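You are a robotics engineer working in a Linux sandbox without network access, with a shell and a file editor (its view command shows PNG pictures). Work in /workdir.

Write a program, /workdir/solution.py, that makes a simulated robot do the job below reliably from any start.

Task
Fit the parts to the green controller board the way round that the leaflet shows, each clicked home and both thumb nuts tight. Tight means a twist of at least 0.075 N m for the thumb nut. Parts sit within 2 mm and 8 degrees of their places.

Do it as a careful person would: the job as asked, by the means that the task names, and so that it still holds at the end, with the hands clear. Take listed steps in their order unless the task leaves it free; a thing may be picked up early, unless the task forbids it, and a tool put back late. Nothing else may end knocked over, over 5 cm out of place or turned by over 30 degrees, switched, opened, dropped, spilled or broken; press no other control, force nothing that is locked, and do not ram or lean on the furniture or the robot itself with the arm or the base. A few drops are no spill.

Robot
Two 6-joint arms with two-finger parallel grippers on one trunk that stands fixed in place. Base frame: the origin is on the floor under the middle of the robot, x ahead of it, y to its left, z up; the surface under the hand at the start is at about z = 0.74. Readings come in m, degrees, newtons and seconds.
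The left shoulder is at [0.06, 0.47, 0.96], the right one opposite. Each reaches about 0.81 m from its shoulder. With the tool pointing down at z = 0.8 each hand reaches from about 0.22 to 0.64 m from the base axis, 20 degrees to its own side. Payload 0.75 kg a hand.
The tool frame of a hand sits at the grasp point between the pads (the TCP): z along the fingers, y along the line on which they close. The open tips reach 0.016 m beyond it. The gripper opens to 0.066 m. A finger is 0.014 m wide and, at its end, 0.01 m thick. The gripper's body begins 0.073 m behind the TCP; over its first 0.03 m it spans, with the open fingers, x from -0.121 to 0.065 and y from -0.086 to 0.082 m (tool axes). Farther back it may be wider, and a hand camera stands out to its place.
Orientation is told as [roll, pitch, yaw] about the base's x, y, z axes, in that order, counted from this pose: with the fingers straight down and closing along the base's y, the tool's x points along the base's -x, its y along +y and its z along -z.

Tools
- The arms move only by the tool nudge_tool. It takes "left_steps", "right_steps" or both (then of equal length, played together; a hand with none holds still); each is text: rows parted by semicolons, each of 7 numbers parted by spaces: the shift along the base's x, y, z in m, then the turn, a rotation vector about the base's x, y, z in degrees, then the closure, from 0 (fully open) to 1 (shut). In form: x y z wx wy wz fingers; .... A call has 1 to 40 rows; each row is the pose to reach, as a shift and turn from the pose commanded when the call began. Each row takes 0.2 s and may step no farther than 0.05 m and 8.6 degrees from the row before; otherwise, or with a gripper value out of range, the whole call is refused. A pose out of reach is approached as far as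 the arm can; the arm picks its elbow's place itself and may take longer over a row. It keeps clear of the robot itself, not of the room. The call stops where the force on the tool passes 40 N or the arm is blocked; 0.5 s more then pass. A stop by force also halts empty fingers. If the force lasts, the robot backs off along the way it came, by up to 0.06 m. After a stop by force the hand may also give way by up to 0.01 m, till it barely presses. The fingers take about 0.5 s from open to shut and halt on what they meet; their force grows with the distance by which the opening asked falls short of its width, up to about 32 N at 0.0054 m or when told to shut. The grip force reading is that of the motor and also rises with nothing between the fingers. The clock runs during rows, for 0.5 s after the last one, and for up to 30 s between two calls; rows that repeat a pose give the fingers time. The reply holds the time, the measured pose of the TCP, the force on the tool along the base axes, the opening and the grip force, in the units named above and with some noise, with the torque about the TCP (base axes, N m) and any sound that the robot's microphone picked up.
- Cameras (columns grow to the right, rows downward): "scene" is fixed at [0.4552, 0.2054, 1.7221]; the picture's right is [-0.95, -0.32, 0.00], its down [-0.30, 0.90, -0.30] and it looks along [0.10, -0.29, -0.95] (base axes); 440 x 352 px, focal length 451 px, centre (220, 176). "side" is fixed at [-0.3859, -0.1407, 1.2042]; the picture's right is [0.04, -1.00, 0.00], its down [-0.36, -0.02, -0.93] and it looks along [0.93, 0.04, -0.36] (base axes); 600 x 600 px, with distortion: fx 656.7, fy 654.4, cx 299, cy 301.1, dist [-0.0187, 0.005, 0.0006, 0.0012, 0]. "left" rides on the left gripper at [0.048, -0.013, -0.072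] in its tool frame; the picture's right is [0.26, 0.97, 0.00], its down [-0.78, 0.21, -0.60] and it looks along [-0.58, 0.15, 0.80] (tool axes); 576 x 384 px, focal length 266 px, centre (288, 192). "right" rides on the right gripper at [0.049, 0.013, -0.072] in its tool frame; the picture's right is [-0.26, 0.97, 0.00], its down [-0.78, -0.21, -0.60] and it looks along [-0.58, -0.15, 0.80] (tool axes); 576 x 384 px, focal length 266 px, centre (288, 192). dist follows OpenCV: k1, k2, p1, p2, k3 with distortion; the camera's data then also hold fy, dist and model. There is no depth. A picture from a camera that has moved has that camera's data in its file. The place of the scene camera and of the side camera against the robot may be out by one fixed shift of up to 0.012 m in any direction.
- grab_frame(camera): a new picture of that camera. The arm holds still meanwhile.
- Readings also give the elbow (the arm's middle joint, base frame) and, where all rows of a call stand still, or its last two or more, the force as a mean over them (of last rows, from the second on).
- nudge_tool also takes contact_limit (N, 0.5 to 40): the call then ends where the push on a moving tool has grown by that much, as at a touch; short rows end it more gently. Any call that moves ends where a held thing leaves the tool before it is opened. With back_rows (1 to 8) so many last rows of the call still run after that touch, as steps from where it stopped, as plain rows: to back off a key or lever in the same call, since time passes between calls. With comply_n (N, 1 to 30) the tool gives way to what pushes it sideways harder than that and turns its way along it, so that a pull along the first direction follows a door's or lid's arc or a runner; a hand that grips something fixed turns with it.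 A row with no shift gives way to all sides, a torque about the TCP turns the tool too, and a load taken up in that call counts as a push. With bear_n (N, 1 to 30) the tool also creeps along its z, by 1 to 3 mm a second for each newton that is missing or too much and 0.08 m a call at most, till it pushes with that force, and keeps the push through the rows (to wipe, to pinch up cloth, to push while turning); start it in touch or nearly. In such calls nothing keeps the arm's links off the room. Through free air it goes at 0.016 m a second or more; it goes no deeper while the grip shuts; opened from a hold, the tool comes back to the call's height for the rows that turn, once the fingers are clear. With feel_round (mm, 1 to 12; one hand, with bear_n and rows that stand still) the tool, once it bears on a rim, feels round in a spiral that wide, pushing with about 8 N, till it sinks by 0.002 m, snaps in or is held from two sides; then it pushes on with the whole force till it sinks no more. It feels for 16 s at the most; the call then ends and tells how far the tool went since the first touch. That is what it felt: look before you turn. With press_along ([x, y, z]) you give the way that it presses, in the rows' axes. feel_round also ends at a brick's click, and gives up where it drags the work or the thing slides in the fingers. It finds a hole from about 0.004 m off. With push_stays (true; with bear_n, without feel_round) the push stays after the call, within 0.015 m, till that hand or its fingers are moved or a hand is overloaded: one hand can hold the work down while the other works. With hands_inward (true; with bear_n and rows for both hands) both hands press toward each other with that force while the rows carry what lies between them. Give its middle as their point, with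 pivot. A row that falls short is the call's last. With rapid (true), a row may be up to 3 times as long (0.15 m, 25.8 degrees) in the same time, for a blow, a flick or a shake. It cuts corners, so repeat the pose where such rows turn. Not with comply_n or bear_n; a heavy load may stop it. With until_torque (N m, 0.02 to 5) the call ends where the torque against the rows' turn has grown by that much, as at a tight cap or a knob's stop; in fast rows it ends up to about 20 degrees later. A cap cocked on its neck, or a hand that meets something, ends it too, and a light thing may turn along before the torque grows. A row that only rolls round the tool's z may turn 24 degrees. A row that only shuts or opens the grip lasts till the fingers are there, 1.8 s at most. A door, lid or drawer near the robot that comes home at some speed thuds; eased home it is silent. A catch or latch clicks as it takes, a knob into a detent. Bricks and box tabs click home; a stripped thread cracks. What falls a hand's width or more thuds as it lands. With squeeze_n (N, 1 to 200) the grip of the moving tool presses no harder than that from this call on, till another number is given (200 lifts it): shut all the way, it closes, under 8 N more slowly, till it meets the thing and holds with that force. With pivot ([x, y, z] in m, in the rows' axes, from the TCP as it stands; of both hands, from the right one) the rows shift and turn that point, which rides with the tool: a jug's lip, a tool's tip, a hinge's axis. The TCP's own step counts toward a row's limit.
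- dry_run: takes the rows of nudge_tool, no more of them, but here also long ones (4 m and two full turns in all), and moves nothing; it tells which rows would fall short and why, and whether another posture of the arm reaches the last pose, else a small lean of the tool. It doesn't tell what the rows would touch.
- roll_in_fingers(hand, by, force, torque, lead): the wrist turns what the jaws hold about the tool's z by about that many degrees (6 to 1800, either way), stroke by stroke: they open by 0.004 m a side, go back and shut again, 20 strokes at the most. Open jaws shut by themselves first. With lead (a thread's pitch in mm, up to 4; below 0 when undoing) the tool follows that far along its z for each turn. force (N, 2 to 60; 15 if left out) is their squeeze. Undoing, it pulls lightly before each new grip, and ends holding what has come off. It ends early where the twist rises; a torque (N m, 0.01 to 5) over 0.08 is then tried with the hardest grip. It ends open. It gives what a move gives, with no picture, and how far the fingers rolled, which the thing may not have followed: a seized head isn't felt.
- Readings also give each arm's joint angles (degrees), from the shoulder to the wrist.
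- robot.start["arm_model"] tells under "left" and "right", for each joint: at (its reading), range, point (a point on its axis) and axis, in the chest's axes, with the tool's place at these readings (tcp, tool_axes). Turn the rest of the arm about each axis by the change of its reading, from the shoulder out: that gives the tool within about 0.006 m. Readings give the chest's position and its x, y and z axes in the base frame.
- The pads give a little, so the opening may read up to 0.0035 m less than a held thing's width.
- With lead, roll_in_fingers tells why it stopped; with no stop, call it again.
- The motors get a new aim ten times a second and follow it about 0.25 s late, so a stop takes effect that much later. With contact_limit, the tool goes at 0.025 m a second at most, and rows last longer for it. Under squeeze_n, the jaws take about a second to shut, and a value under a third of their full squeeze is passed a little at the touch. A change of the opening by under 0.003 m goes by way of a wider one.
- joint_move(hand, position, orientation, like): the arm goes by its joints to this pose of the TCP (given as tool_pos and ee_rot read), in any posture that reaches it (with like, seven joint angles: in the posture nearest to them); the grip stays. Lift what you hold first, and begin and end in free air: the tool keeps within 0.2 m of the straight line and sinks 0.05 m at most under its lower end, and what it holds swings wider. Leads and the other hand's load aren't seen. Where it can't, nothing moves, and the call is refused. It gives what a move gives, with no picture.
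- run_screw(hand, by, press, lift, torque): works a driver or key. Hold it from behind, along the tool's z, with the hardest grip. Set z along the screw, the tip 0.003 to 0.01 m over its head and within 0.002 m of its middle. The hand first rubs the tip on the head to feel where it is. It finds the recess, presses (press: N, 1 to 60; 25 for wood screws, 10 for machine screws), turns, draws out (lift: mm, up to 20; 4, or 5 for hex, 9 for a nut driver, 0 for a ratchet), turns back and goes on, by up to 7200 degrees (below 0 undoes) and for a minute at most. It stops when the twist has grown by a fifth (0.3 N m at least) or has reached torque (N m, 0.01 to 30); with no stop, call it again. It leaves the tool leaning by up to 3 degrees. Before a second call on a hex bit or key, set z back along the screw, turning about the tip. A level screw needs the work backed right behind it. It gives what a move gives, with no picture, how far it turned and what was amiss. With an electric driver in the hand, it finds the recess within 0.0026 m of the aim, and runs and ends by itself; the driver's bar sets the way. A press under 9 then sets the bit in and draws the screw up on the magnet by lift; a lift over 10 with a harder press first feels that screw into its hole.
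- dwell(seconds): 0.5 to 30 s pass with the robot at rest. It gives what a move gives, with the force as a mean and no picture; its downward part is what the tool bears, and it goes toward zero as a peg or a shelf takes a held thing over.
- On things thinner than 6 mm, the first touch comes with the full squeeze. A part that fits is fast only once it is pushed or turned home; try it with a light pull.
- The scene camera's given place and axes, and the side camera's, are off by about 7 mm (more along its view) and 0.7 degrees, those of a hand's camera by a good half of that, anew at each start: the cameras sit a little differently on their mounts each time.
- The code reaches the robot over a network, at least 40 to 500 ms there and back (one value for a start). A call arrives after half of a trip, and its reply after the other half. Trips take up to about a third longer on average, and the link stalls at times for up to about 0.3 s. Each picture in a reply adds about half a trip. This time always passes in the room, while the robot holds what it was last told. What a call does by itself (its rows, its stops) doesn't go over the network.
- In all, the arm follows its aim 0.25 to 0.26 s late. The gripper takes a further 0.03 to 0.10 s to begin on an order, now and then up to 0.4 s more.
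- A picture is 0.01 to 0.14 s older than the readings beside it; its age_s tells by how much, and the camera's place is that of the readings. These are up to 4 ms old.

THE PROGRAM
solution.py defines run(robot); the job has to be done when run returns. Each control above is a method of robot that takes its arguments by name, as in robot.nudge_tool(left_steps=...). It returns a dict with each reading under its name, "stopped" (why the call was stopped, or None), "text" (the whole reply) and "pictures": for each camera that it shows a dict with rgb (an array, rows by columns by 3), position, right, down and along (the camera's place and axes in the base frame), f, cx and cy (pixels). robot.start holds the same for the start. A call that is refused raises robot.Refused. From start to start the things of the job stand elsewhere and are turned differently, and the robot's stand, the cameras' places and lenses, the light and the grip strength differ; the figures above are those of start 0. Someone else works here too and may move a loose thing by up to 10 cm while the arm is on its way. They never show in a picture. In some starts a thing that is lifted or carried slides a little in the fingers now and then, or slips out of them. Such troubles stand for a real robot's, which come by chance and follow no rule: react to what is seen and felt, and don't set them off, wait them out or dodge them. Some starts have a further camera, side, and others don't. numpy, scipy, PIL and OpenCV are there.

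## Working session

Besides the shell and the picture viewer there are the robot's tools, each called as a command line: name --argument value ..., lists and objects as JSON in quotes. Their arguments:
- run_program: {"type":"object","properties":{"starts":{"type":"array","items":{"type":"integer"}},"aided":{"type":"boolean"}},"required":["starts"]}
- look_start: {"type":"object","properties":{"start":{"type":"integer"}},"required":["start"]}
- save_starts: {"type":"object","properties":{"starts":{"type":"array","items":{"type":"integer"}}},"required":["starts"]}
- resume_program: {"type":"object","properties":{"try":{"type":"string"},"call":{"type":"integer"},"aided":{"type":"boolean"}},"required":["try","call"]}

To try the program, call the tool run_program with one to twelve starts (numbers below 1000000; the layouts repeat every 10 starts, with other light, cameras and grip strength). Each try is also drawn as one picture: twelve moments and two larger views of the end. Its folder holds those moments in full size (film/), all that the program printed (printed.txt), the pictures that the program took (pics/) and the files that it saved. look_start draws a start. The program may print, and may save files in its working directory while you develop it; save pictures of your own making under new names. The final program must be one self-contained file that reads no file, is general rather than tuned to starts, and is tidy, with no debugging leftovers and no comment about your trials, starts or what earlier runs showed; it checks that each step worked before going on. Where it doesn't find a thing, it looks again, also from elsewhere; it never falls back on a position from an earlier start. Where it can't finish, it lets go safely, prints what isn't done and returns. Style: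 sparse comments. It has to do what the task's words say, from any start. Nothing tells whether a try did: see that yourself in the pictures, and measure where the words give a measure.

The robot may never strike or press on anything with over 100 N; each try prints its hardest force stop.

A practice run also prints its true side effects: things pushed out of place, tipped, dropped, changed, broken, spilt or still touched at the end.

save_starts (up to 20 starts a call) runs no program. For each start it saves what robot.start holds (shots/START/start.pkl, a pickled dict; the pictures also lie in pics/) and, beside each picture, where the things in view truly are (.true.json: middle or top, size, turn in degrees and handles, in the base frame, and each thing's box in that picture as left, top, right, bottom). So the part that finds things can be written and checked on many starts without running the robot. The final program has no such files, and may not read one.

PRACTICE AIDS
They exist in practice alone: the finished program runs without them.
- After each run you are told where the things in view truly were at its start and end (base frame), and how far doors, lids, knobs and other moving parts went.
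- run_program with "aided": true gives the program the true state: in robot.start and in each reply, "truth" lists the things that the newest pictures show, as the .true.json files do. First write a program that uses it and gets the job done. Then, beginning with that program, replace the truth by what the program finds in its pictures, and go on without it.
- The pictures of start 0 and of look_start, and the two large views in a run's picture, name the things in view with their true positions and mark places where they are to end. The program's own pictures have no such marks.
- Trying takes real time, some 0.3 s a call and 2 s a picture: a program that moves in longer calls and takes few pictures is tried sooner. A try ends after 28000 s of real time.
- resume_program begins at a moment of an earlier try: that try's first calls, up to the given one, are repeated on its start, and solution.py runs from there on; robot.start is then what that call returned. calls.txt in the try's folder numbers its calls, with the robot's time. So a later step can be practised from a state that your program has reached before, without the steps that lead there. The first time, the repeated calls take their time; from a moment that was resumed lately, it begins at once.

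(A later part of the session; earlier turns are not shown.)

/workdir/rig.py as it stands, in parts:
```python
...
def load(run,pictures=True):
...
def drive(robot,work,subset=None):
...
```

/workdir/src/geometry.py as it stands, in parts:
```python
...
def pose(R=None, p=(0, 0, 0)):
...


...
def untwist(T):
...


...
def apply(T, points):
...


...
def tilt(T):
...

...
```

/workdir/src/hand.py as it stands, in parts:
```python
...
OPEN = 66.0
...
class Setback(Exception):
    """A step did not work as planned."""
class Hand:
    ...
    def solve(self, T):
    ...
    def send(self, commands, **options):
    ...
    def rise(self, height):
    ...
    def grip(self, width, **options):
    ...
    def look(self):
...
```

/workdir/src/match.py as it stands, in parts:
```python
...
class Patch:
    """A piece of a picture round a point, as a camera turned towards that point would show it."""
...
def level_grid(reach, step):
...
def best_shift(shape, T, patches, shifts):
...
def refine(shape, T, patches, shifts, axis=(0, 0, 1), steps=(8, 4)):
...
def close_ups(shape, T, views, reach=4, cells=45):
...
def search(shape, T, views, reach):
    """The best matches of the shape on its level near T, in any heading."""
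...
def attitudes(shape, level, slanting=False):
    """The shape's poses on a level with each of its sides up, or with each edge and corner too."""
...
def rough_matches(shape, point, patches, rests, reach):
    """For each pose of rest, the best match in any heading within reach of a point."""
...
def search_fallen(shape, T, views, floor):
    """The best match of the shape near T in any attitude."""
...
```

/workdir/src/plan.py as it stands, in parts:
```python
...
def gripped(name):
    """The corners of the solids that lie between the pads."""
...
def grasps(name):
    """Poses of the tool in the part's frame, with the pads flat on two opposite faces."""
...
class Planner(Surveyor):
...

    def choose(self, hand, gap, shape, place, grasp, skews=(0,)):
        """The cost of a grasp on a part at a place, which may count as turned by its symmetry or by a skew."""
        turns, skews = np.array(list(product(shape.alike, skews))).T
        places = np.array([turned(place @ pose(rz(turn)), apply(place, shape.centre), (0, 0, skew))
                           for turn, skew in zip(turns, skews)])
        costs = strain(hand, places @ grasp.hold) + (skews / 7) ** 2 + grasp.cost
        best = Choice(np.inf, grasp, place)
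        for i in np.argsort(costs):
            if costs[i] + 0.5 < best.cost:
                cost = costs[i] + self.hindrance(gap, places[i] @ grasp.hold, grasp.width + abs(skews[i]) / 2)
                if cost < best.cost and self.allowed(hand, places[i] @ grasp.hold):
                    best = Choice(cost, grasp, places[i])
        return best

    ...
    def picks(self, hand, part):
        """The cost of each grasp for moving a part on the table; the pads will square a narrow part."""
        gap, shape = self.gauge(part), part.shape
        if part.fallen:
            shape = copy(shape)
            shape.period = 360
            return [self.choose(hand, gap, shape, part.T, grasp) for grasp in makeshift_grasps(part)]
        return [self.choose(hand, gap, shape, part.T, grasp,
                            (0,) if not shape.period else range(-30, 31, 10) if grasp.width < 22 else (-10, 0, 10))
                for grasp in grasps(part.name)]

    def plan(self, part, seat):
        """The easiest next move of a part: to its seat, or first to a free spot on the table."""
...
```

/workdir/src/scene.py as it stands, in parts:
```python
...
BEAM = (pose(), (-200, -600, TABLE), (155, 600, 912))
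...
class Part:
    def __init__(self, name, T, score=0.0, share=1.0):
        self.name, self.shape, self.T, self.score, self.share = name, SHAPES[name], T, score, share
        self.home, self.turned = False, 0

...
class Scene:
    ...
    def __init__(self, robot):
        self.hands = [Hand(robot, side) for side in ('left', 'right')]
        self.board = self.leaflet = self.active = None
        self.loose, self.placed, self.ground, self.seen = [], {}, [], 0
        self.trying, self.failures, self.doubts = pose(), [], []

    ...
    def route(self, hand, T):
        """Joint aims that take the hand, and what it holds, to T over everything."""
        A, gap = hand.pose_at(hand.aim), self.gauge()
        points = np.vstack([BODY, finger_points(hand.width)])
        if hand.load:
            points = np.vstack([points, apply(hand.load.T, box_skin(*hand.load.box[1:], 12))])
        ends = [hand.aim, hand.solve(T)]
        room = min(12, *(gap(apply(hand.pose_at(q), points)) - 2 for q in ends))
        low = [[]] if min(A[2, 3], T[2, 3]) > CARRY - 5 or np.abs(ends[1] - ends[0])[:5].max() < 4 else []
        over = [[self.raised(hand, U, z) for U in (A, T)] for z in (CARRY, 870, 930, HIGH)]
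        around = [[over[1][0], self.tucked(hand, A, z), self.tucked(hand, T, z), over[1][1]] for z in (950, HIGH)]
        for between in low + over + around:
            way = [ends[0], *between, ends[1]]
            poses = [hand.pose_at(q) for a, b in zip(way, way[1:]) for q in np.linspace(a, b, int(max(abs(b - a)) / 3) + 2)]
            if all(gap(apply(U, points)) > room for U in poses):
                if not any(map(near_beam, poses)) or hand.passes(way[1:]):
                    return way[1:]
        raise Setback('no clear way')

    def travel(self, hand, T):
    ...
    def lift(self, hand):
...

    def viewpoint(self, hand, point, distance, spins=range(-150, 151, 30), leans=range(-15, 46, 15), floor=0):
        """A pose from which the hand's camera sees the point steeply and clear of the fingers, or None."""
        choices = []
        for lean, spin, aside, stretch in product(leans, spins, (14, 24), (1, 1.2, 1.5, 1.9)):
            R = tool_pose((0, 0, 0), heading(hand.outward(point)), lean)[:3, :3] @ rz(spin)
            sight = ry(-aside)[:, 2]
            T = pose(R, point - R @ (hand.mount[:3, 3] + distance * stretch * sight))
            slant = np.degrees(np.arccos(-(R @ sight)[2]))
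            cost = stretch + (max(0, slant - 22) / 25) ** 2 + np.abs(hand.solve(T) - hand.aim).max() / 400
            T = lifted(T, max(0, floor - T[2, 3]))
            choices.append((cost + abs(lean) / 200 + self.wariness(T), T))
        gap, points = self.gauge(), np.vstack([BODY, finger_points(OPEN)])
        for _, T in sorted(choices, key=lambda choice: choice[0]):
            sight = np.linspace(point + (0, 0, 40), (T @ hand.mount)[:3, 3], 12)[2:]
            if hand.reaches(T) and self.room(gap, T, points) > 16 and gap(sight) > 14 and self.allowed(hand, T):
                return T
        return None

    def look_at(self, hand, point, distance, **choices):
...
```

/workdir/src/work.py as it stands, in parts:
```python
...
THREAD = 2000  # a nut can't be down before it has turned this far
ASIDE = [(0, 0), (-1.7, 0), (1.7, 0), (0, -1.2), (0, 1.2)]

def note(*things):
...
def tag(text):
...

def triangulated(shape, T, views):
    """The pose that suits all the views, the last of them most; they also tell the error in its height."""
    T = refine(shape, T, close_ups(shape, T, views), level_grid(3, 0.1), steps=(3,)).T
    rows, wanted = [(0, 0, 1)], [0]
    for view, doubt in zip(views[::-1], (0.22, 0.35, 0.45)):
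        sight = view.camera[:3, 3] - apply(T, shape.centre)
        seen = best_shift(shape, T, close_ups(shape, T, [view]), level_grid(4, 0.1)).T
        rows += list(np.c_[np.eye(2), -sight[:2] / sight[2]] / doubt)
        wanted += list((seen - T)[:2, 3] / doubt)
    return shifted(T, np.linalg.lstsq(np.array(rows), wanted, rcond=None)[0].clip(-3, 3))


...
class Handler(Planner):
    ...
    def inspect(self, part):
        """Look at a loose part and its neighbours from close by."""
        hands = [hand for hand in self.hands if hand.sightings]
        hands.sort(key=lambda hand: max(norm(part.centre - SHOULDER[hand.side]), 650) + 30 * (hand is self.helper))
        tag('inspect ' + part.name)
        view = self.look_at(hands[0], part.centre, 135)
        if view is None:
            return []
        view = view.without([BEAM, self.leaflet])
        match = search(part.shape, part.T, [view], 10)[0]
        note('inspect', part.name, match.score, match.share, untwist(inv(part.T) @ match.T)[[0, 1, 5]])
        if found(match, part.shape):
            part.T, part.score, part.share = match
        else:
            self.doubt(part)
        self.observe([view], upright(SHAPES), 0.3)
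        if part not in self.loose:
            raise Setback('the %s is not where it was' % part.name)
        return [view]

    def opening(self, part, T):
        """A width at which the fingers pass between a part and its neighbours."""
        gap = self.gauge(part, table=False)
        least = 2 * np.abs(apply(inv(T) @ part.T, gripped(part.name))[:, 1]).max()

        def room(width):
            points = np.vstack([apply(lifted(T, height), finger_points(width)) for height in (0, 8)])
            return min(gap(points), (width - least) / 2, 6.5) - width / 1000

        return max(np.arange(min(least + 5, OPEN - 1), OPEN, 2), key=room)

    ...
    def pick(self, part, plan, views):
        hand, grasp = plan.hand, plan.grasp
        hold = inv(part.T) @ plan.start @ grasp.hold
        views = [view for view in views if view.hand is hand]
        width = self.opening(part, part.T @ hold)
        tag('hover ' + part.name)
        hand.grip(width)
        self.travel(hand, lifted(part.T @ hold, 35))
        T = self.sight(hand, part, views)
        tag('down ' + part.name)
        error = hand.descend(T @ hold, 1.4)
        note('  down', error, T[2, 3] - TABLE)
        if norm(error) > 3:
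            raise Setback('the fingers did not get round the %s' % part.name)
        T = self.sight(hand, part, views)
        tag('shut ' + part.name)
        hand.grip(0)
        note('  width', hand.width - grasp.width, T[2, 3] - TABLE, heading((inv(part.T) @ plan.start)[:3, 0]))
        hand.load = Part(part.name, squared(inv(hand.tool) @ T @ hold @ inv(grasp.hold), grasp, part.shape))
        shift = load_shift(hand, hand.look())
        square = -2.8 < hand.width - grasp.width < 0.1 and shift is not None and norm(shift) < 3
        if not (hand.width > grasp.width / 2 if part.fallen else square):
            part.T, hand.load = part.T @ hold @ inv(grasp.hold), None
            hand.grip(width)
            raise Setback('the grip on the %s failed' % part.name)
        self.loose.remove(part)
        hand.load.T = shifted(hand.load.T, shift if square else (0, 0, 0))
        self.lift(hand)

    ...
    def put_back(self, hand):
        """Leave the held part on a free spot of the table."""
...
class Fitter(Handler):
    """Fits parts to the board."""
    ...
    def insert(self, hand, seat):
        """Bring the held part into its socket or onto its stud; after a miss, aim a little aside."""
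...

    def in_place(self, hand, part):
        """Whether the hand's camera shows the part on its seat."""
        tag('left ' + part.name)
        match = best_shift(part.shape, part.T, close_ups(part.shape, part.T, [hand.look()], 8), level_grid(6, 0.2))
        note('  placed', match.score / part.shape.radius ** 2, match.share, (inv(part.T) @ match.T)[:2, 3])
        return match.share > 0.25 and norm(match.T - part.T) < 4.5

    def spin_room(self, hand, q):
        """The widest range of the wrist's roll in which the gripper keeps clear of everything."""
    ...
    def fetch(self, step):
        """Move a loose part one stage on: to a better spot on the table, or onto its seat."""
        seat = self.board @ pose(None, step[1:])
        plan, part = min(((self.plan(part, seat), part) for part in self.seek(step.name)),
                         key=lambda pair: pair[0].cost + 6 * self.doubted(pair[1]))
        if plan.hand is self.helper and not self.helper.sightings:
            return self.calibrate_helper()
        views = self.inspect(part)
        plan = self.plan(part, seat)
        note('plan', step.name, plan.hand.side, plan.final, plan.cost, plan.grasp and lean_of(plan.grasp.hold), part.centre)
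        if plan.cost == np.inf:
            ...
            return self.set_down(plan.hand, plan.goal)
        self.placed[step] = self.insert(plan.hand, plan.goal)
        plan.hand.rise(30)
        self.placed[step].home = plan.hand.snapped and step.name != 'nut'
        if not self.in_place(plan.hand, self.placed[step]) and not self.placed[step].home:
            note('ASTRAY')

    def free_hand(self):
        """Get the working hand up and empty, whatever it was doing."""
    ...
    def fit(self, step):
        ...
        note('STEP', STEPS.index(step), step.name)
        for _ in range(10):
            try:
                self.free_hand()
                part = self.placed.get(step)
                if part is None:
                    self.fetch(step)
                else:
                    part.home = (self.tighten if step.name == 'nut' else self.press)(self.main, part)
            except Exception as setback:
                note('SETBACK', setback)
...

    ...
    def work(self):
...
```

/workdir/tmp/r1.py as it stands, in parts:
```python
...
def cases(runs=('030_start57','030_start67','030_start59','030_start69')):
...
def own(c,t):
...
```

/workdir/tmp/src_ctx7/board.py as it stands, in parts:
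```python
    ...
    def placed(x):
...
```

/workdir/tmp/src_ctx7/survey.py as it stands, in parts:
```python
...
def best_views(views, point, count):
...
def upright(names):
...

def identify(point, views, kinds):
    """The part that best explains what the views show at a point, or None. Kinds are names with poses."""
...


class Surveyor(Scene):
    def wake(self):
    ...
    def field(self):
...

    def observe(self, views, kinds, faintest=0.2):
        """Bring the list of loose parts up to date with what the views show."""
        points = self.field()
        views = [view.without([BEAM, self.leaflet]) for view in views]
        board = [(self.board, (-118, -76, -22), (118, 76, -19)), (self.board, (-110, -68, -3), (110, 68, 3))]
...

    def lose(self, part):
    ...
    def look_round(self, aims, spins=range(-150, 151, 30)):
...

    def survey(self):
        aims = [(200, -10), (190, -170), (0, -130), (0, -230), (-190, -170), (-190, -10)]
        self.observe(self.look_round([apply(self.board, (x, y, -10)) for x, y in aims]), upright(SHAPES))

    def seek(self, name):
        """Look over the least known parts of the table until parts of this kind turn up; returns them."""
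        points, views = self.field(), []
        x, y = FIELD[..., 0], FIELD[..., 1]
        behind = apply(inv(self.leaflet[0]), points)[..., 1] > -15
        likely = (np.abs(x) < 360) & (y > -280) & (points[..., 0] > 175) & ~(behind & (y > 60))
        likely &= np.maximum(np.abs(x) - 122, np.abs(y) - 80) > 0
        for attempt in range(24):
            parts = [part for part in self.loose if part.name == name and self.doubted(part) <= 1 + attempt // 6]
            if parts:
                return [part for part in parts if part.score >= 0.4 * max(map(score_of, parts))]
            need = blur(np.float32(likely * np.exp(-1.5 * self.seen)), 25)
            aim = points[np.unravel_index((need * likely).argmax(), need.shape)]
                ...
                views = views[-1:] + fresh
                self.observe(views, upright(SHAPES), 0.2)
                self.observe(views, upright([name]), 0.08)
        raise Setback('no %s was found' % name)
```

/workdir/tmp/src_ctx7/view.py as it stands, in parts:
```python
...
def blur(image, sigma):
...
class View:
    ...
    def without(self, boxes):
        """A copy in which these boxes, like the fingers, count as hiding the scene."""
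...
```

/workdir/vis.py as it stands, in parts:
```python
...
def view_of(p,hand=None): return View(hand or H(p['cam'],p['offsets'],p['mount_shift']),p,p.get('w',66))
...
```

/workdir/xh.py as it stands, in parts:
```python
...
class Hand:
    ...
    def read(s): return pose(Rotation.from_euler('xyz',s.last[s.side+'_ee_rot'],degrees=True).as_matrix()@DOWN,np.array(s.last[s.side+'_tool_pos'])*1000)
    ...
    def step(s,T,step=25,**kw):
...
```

View /workdir/tmp/m.png

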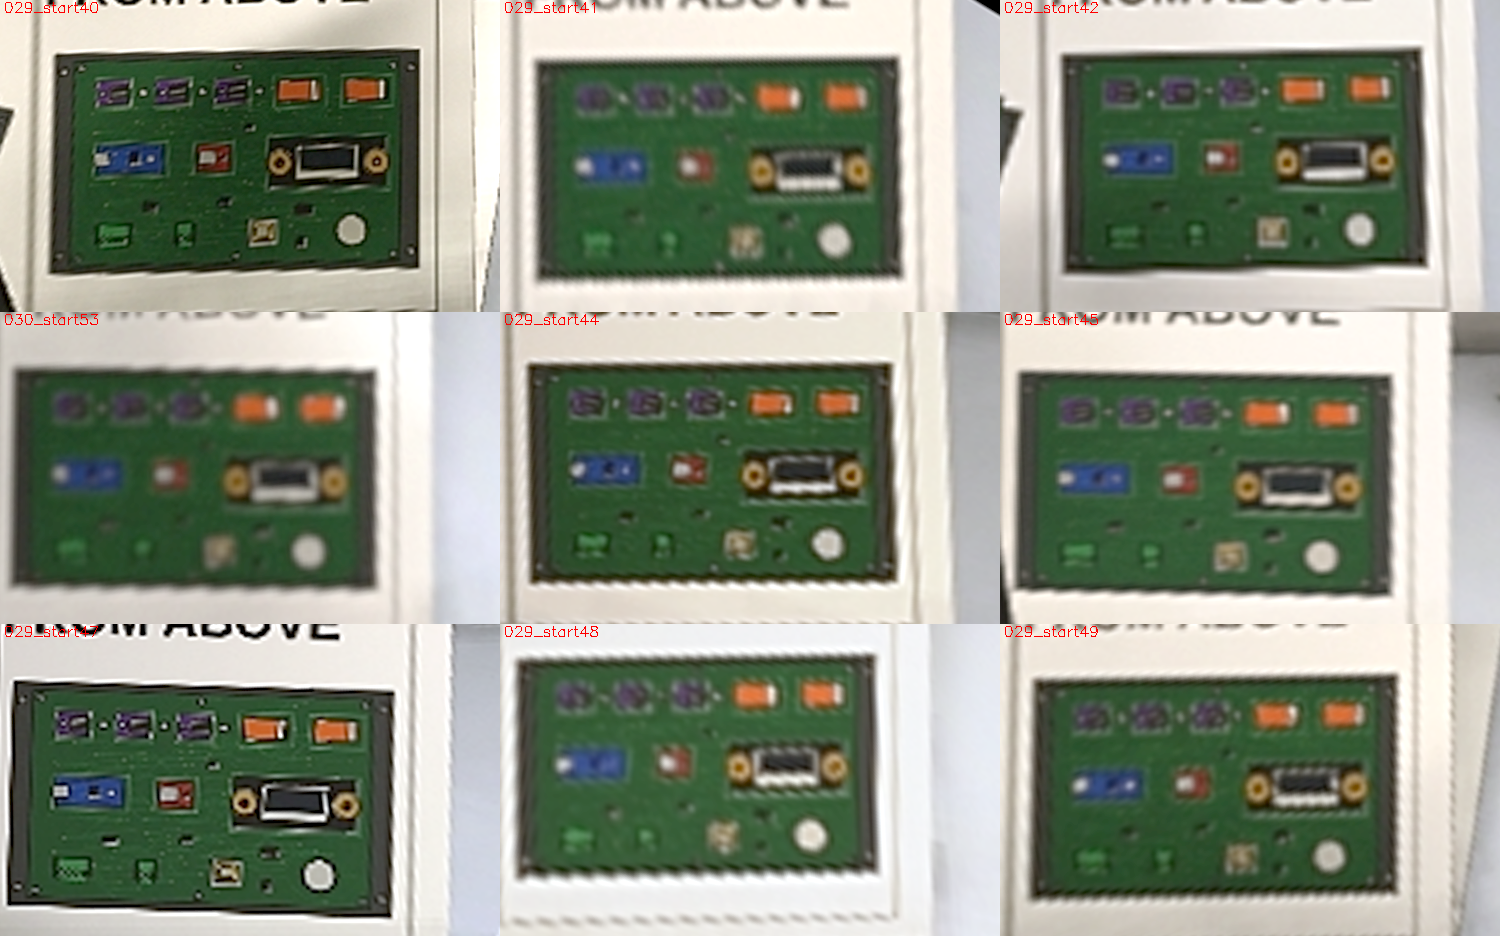

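```bash
cd /workdir; cp -r src tmp/src_ctx8; python - <<'E'
import re
def sub(f,a,b,n=1):
    s=open('src/'+f).read(); assert s.count(a)==n,(f,a,s.count(a)); open('src/'+f,'w').write(s.replace(a,b))
# plan
sub('plan.py','''    def choose(self, hand, gap, shape, place, grasp, skews=(0,)):
        """The cost of a grasp on a part at a place, which may count as turned by its symmetry or by a skew."""
        turns, skews = np.array(list(product(shape.alike, skews))).T
''','''    def choose(self, hand, gap, shape, place, grasp, slack=0):
        """The cost of a grasp on a part at a place, which may count as turned by its symmetry or by some slack."""
        turns, skews = np.array(list(product(shape.alike if tilt(place) < 1 else [0], range(-slack, slack + 1, 10)))).T
''')
sub('plan.py','(skews / 7) ** 2','(skews / (3 + slack / 5)) ** 2')
sub('plan.py','''            shape = copy(shape)
            shape.period = 360
''','')
sub('plan.py','''        return [self.choose(hand, gap, shape, part.T, grasp,
                            (0,) if not shape.period else range(-30, 31, 10) if grasp.width < 22 else (-10, 0, 10))
                for grasp in grasps(part.name)]
''','''        return [self.choose(hand, gap, shape, part.T, grasp, shape.period and (40 if grasp.width < shape.radius else 10))
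                for grasp in grasps(part.name)]
''')
# scene
sub('scene.py','self.home, self.turned = False, 0','self.home, self.tries, self.turned = False, 0, 0')
sub('scene.py','self.trying, self.failures, self.doubts = pose(), [], []','self.trying, self.failures, self.doubts, self.dropped = pose(), [], [], set()')
sub('scene.py','''leans=range(-15, 46, 15), floor=0):
        """A pose from which the hand's camera sees the point steeply and clear of the fingers, or None."""''','''leans=range(-15, 46, 15), slant=11, floor=0):
        """A pose from which the hand's camera sees the point at about this slant, clear of the fingers, or None."""''')
sub('scene.py','''            slant = np.degrees(np.arccos(-(R @ sight)[2]))
            cost = stretch + (max(0, slant - 22) / 25) ** 2 + np.abs(hand.solve(T) - hand.aim).max() / 400
''','''            off = abs(np.degrees(np.arccos(-(R @ sight)[2])) - slant)
            cost = stretch + (max(0, off - 11) / 25) ** 2 + np.abs(hand.solve(T) - hand.aim).max() / 400
''')
# survey
sub('survey.py','''def identify(''','''def lying(names):
    return [(name, rest) for name in names for rest in attitudes(SHAPES[name], TABLE) if tilt(rest) > 1]


def identify(''')
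sub('survey.py','''    def observe(self, views, kinds, faintest=0.2):
        """Bring the list of loose parts up to date with what the views show."""
        points = self.field()
''','''    def observe(self, views, names=SHAPES, faintest=0.2):
        """Bring the list of loose parts up to date with what the views show of the table."""
        points, kinds = self.field(), upright(names) + lying(sorted(self.dropped.intersection(names)))
''')
sub('survey.py','''        self.loose.remove(part)
        self.seen =''','''        self.loose = [other for other in self.loose if other is not part]
        self.seen =''')
sub('survey.py','''    def survey(self):
        aims = [(200, -10), (190, -170), (0, -130), (0, -230), (-190, -170), (-190, -10)]
        self.observe(self.look_round([apply(self.board, (x, y, -10)) for x, y in aims]), upright(SHAPES))
''','''    def survey(self):
        aims = [(200, -10), (190, -170), (0, -130), (0, -230), (-190, -170), (-190, -10)]
        self.observe(self.look_round([apply(self.board, (x, y, -10)) for x, y in aims]))

    def search_board(self, name):
        """Look whether a part has come to lie on the board."""
        tiles = apply(self.board, [(x, y, 10) for x in (-80, 0, 80) for y in (-37, 37)])
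        views = [self.look_at(self.main, apply(self.board, (x, 0, 0)), 170) for x in (-75, 0, 75)]
        part = spot_fallen(name, tiles, [view.without([part.box for part in self.fitted + self.loose])
                                         for view in views if view])
        if part:
            part.score = np.inf
            self.loose.append(part)
''')
sub('survey.py','''class Surveyor(Scene):''','''def spot_fallen(name, tiles, views):
    """The part, in any attitude, if it shows on the board near one of these points."""
    shape, matches = SHAPES[name], []
    rests = attitudes(shape, BOARD_TOP + 3)
    for point in tiles if views else ():
        patches = [Patch(view, view.camera, point, 60 + shape.radius, 1.1) for view in best_views(views, point, 2)]
        matches.append(max(rough_matches(shape, point, patches, rests, 42), key=score_of))
    parts = [identify(apply(match.T, shape.centre), views, [(name, rest) for rest in rests])
             for match in sorted(matches, key=score_of)[-2:]]
    return max(filter(None, parts), key=score_of, default=None)


class Surveyor(Scene):''')
sub('survey.py','''            need = blur(''','''            if attempt % 7 == 6:
                self.dropped.add(name)
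                self.search_board(name)
                continue
            need = blur(''')
sub('survey.py','''                self.observe(views, upright(SHAPES), 0.2)
                self.observe(views, upright([name]), 0.08)''','''                self.observe(views)
                self.observe(views, [name], 0.08)''')
# work
sub('work.py','''        view = self.look_at(hands[0], part.centre, 135)
        if view is None:
            return []
        view = view.without([BEAM, self.leaflet])
        match = search(part.shape, part.T, [view], 10)[0]
        note('inspect', part.name, match.score, match.share, untwist(inv(part.T) @ match.T)[[0, 1, 5]])
''','''        dropped = part.name in self.dropped
        views = [self.look_at(hands[0], part.centre, 135, **way) for way in (ALL_ROUND if dropped else [{}])]
        views = [view.without([BEAM, self.leaflet]) for view in views if view]
        if not views:
            return []
        T = search_fallen(part.shape, part.T, views, TABLE).T if dropped else part.T
        if tilt(T) < 15 and T[2, 3] < TABLE + 8:
            match = search(part.shape, pose(None, (*T[:2, 3], TABLE)), views, 10)[0]
        else:
            match = refine(part.shape, T, close_ups(part.shape, T, views), level_grid(2, 0.1))
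        note('inspect', part.name, match.score, match.share, untwist(inv(part.T) @ match.T)[[0, 1, 5]], tilt(match.T), apply(match.T, part.shape.centre))
''')
sub('work.py','''        self.observe([view], upright(SHAPES), 0.3)
        if part not in self.loose:
            raise Setback('the %s is not where it was' % part.name)
        return [view]
''','''        self.observe(views[-1:], faintest=0.3)
        if part not in self.loose:
            raise Setback('the %s is not where it was' % part.name)
        return views
''')
sub('work.py','''ASIDE = [''','''ALL_ROUND = [dict(spins=spins, slant=42) for spins in ((-150, -120, -90), (-30, 0, 30), (90, 120, 150))]
ASIDE = [''')
sub('work.py','''        least = 2 * np.abs(apply(inv(T) @ part.T, gripped(part.name))[:, 1]).max()
''','''        least = 2 * np.abs(apply(inv(T) @ part.T, part.shape.corners if part.fallen else gripped(part.name))[:, 1]).max()
''')
sub('work.py','''    def in_place(self, hand, part):
        """Whether the hand's camera shows the part on its seat."""
        tag('left ' + part.name)
        match = best_shift(part.shape, part.T, close_ups(part.shape, part.T, [hand.look()], 8), level_grid(6, 0.2))
        note('  placed', match.score / part.shape.radius ** 2, match.share, (inv(part.T) @ match.T)[:2, 3])
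        return match.share > 0.25 and norm(match.T - part.T) < 4.5

''','')
sub('work.py','''def triangulated(''','''def in_place(part, view):
    match = best_shift(part.shape, part.T, close_ups(part.shape, part.T, [view], 8), level_grid(6, 0.2))
    note('  placed', match.score / part.shape.radius ** 2, match.share, (inv(part.T) @ match.T)[:2, 3])
    return match.share > 0.25 and norm(match.T - part.T) < 4.5


def triangulated(''')
sub('work.py','''        self.placed[step] = self.insert(plan.hand, plan.goal)
        plan.hand.rise(30)
        self.placed[step].home = plan.hand.snapped and step.name != 'nut'
        if not self.in_place(plan.hand, self.placed[step]) and not self.placed[step].home:
            note('ASTRAY')
''','''        part = self.placed[step] = self.insert(plan.hand, plan.goal)
        plan.hand.rise(30)
        part.home = plan.hand.snapped and step.name != 'nut'

    def finish(self, step):
        """Tighten a placed nut or press a part home. One that is off its seat or won't go home counts as loose again."""
        part, nut = self.placed[step], step.name == 'nut'
        part.tries += 1
        tag('left ' + part.name)
        view = self.look_at(self.main, part.centre, 135)
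        if view and not in_place(part, view) or part.tries > 3 and not nut:
            note('ASTRAY')
            part.score = np.inf
            self.dropped.add(step.name)
            self.loose.append(self.placed.pop(step))
        else:
            part.home = (self.tighten if nut else self.press)(self.main, part)
''')
sub('work.py','''        if hand.load:
            hand.grip(0)
            if hand.width < 6:
                note('LOST')
                hand.load, self.seen = None, 0 * self.seen
        elif hand.closure == 1 and hand.width > 6:
            hand.grip(hand.width + 9)
        self.lift(hand)
        if hand.load:
            self.put_back(hand)
''','''        if hand.load:
            hand.grip(0)
        elif hand.closure == 1 and hand.width > 6:
            hand.grip(hand.width + 9)
        self.lift(hand)
        if hand.load and hand.width > 6:
            self.put_back(hand)
        elif hand.load:
            note('LOST')
            part, hand.load = Part(hand.load.name, hand.tool @ hand.load.T), None
            self.lose(part)
            self.dropped.add(part.name)
            hand.grip(OPEN)
            self.search_board(part.name)
''')
sub('work.py','''        for _ in range(10):
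            try:
                self.free_hand()
                part = self.placed.get(step)
                if part is None:
                    self.fetch(step)
                else:
                    part.home = (self.tighten if step.name == 'nut' else self.press)(self.main, part)
''','''        for _ in range(14):
            try:
                self.free_hand()
                (self.finish if step in self.placed else self.fetch)(step)
''')
E
cat > tmp/r3.py <<'E'
import sys; sys.path.insert(0,'/workdir/tmp')
from r1 import *
from survey import *
C=cases()
for k,c in enumerate(C):
    t=c['truth']; p=own(c,t); sh=SHAPES[c['name']]; b=apply(inv(c['board']),p)
    if abs(b[0])>112 or abs(b[1])>70: continue
    V=[view_of(q) for q in c['pics']]
    tiles=apply(c['board'],[(x,y,10) for x in (-80,0,80) for y in (-37,37)])
    t0=time.time(); m=spot_fallen(c['name'],tiles,V)
    print(k,c['name'],b.round(),'tilt',t['tilt'],m and ((m.centre-p).round(1),round(tilt(m.T)),'score %.2f share %.2f'%(m.score/sh.radius**2,m.share)),'%.0fs'%(time.time()-t0),flush=True)
E
python tmp/r3.py
```

```text
1 driver [-36.  -1.   7.] tilt 106 (array([-2.5, -0.5,  3.7]), 90, 'score 0.45 share 0.43') 13s
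3 relay [-12. -18.  12.] tilt 91 (array([-0.5, -1.1, -2.5]), 90, 'score 1.68 share 0.66') 11s
5 radio [-82.  33.   9.] tilt 75 (array([-59.3, -67.4,   5.4]), 180, 'score 1.07 share 0.55') 11s
11 fuse [92. 10. 11.] tilt 64 (array([-28.9, 108.3,  -2.1]), 90, 'score 1.76 share 0.52') 6s
13 driver [-4. 23. 11.] tilt 180 (array([-0.2,  0.5,  2.9]), 180, 'score 0.68 share 0.59') 12s
14 relay [  6. -13.  10.] tilt 67 (array([ 3.9,  4. , -0.5]), 90, 'score 1.70 share 0.60') 11s
18 display [ 43. -31.   9.] tilt 2 (array([0.3, 0.2, 1.9]), 0, 'score 0.31 share 0.65') 34s
23 driver [-58.  24.   8.] tilt 124 None 16s
26 radio [ 59. -53.   7.] tilt 115 (array([ 2.3, -6.6,  7.5]), 180, 'score 0.64 share 0.44') 11s
27 nut [-5. 25.  8.] tilt 49 (array([-0.9,  0.1,  1.6]), 0, 'score 1.08 share 0.44') 5s
29 wide terminal [46. -2.  8.] tilt 51 None 12s
31 fuse [-86.  30.   6.] tilt 90 (array([-1.3,  0.1,  3. ]), 90, 'score 2.14 share 0.82') 10s
34 driver [ 45. -15.   7.] tilt 106 (array([-1. ,  1.2,  3.8]), 90, 'score 0.43 share 0.41') 11s
41 knob [-83.   2.  17.] tilt 89 (array([ -2.7, -59.5,  -3. ]), 90, 'score 0.16 share 0.54') 5s
```

```bash
cd /workdir; python - <<'E'
def sub(f,a,b,n=1):
    s=open('src/'+f).read(); assert s.count(a)==n,(f,a,s.count(a)); open('src/'+f,'w').write(s.replace(a,b))
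s=open('src/survey.py').read()
i=s.index('def spot_fallen'); j=s.index('class Surveyor')
s=s[:i]+'''def spot_on_board(name, board, views):
    """The part, in any attitude, if the views show it lying on the board."""
    shape, matches = SHAPES[name], []
    rests = attitudes(shape, BOARD_TOP + 3)
    for point in apply(board, [(x, y, 10) for x in (-74, 0, 74) for y in (-34, 34)]):
        patches = [Patch(view, view.camera, point, 55 + shape.radius, 1.1) for view in best_views(views, point, 2)]
        matches.append(max(rough_matches(shape, point, patches, rests, 39), key=score_of))
    parts = [identify(apply(match.T, shape.centre), views, [(name, rest) for rest in rests])
             for match in sorted(matches, key=score_of)[-3:]]
    parts = [part for part in parts if part and part.score > 0.25 * shape.radius ** 2
             and (np.abs(apply(inv(board), part.centre)[:2]) < (112, 70)).all()]
    return max(parts, key=score_of, default=None)


'''+s[j:]
open('src/survey.py','w').write(s)
sub('survey.py','''        tiles = apply(self.board, [(x, y, 10) for x in (-80, 0, 80) for y in (-37, 37)])
        views = [self.look_at(self.main, apply(self.board, (x, 0, 0)), 170) for x in (-75, 0, 75)]
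        part = spot_fallen(name, tiles, [view.without([part.box for part in self.fitted + self.loose])
                                         for view in views if view])
''','''        views = [self.look_at(self.main, apply(self.board, (x, 0, 0)), 170) for x in (-75, 0, 75)]
        known = [self.leaflet] + [part.box for part in self.fitted + self.loose]
        part = any(views) and spot_on_board(name, self.board, [view.without(known) for view in views if view])
''')
E
cat > solution.py <<'E'
import sys,os; sys.path.insert(0,'/workdir')
from rig import *
import work
from work import *
START=int(os.getcwd().split('start')[-1])
DROPS={77:[0,3,12,13],79:[5,6,10,11]}
def run(robot):
    if START not in DROPS: return drive(robot,work)
    bring=Fitter.bring; once=set()
    def dropping(S,hand,place,most=np.inf):
        if hand.load.name not in once:
            once.add(hand.load.name)
            if len(once)%2==0: bring(S,hand,place)
            hand.grip(OPEN); hand.send([hand.command]*5); hand.grip(0); work.note('DROP',hand.load.name)
            raise Setback('test drop')
        return bring(S,hand,place,most)
    Fitter.bring=dropping
    drive(robot,work,DROPS[START])
E
python -c "import solution" 2>&1 | tail -1; cd src; python -c "import work"; python -m pyflakes --version 2>/dev/null
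```

```text
ValueError: invalid literal for int() with base 10: '/workdir'
```

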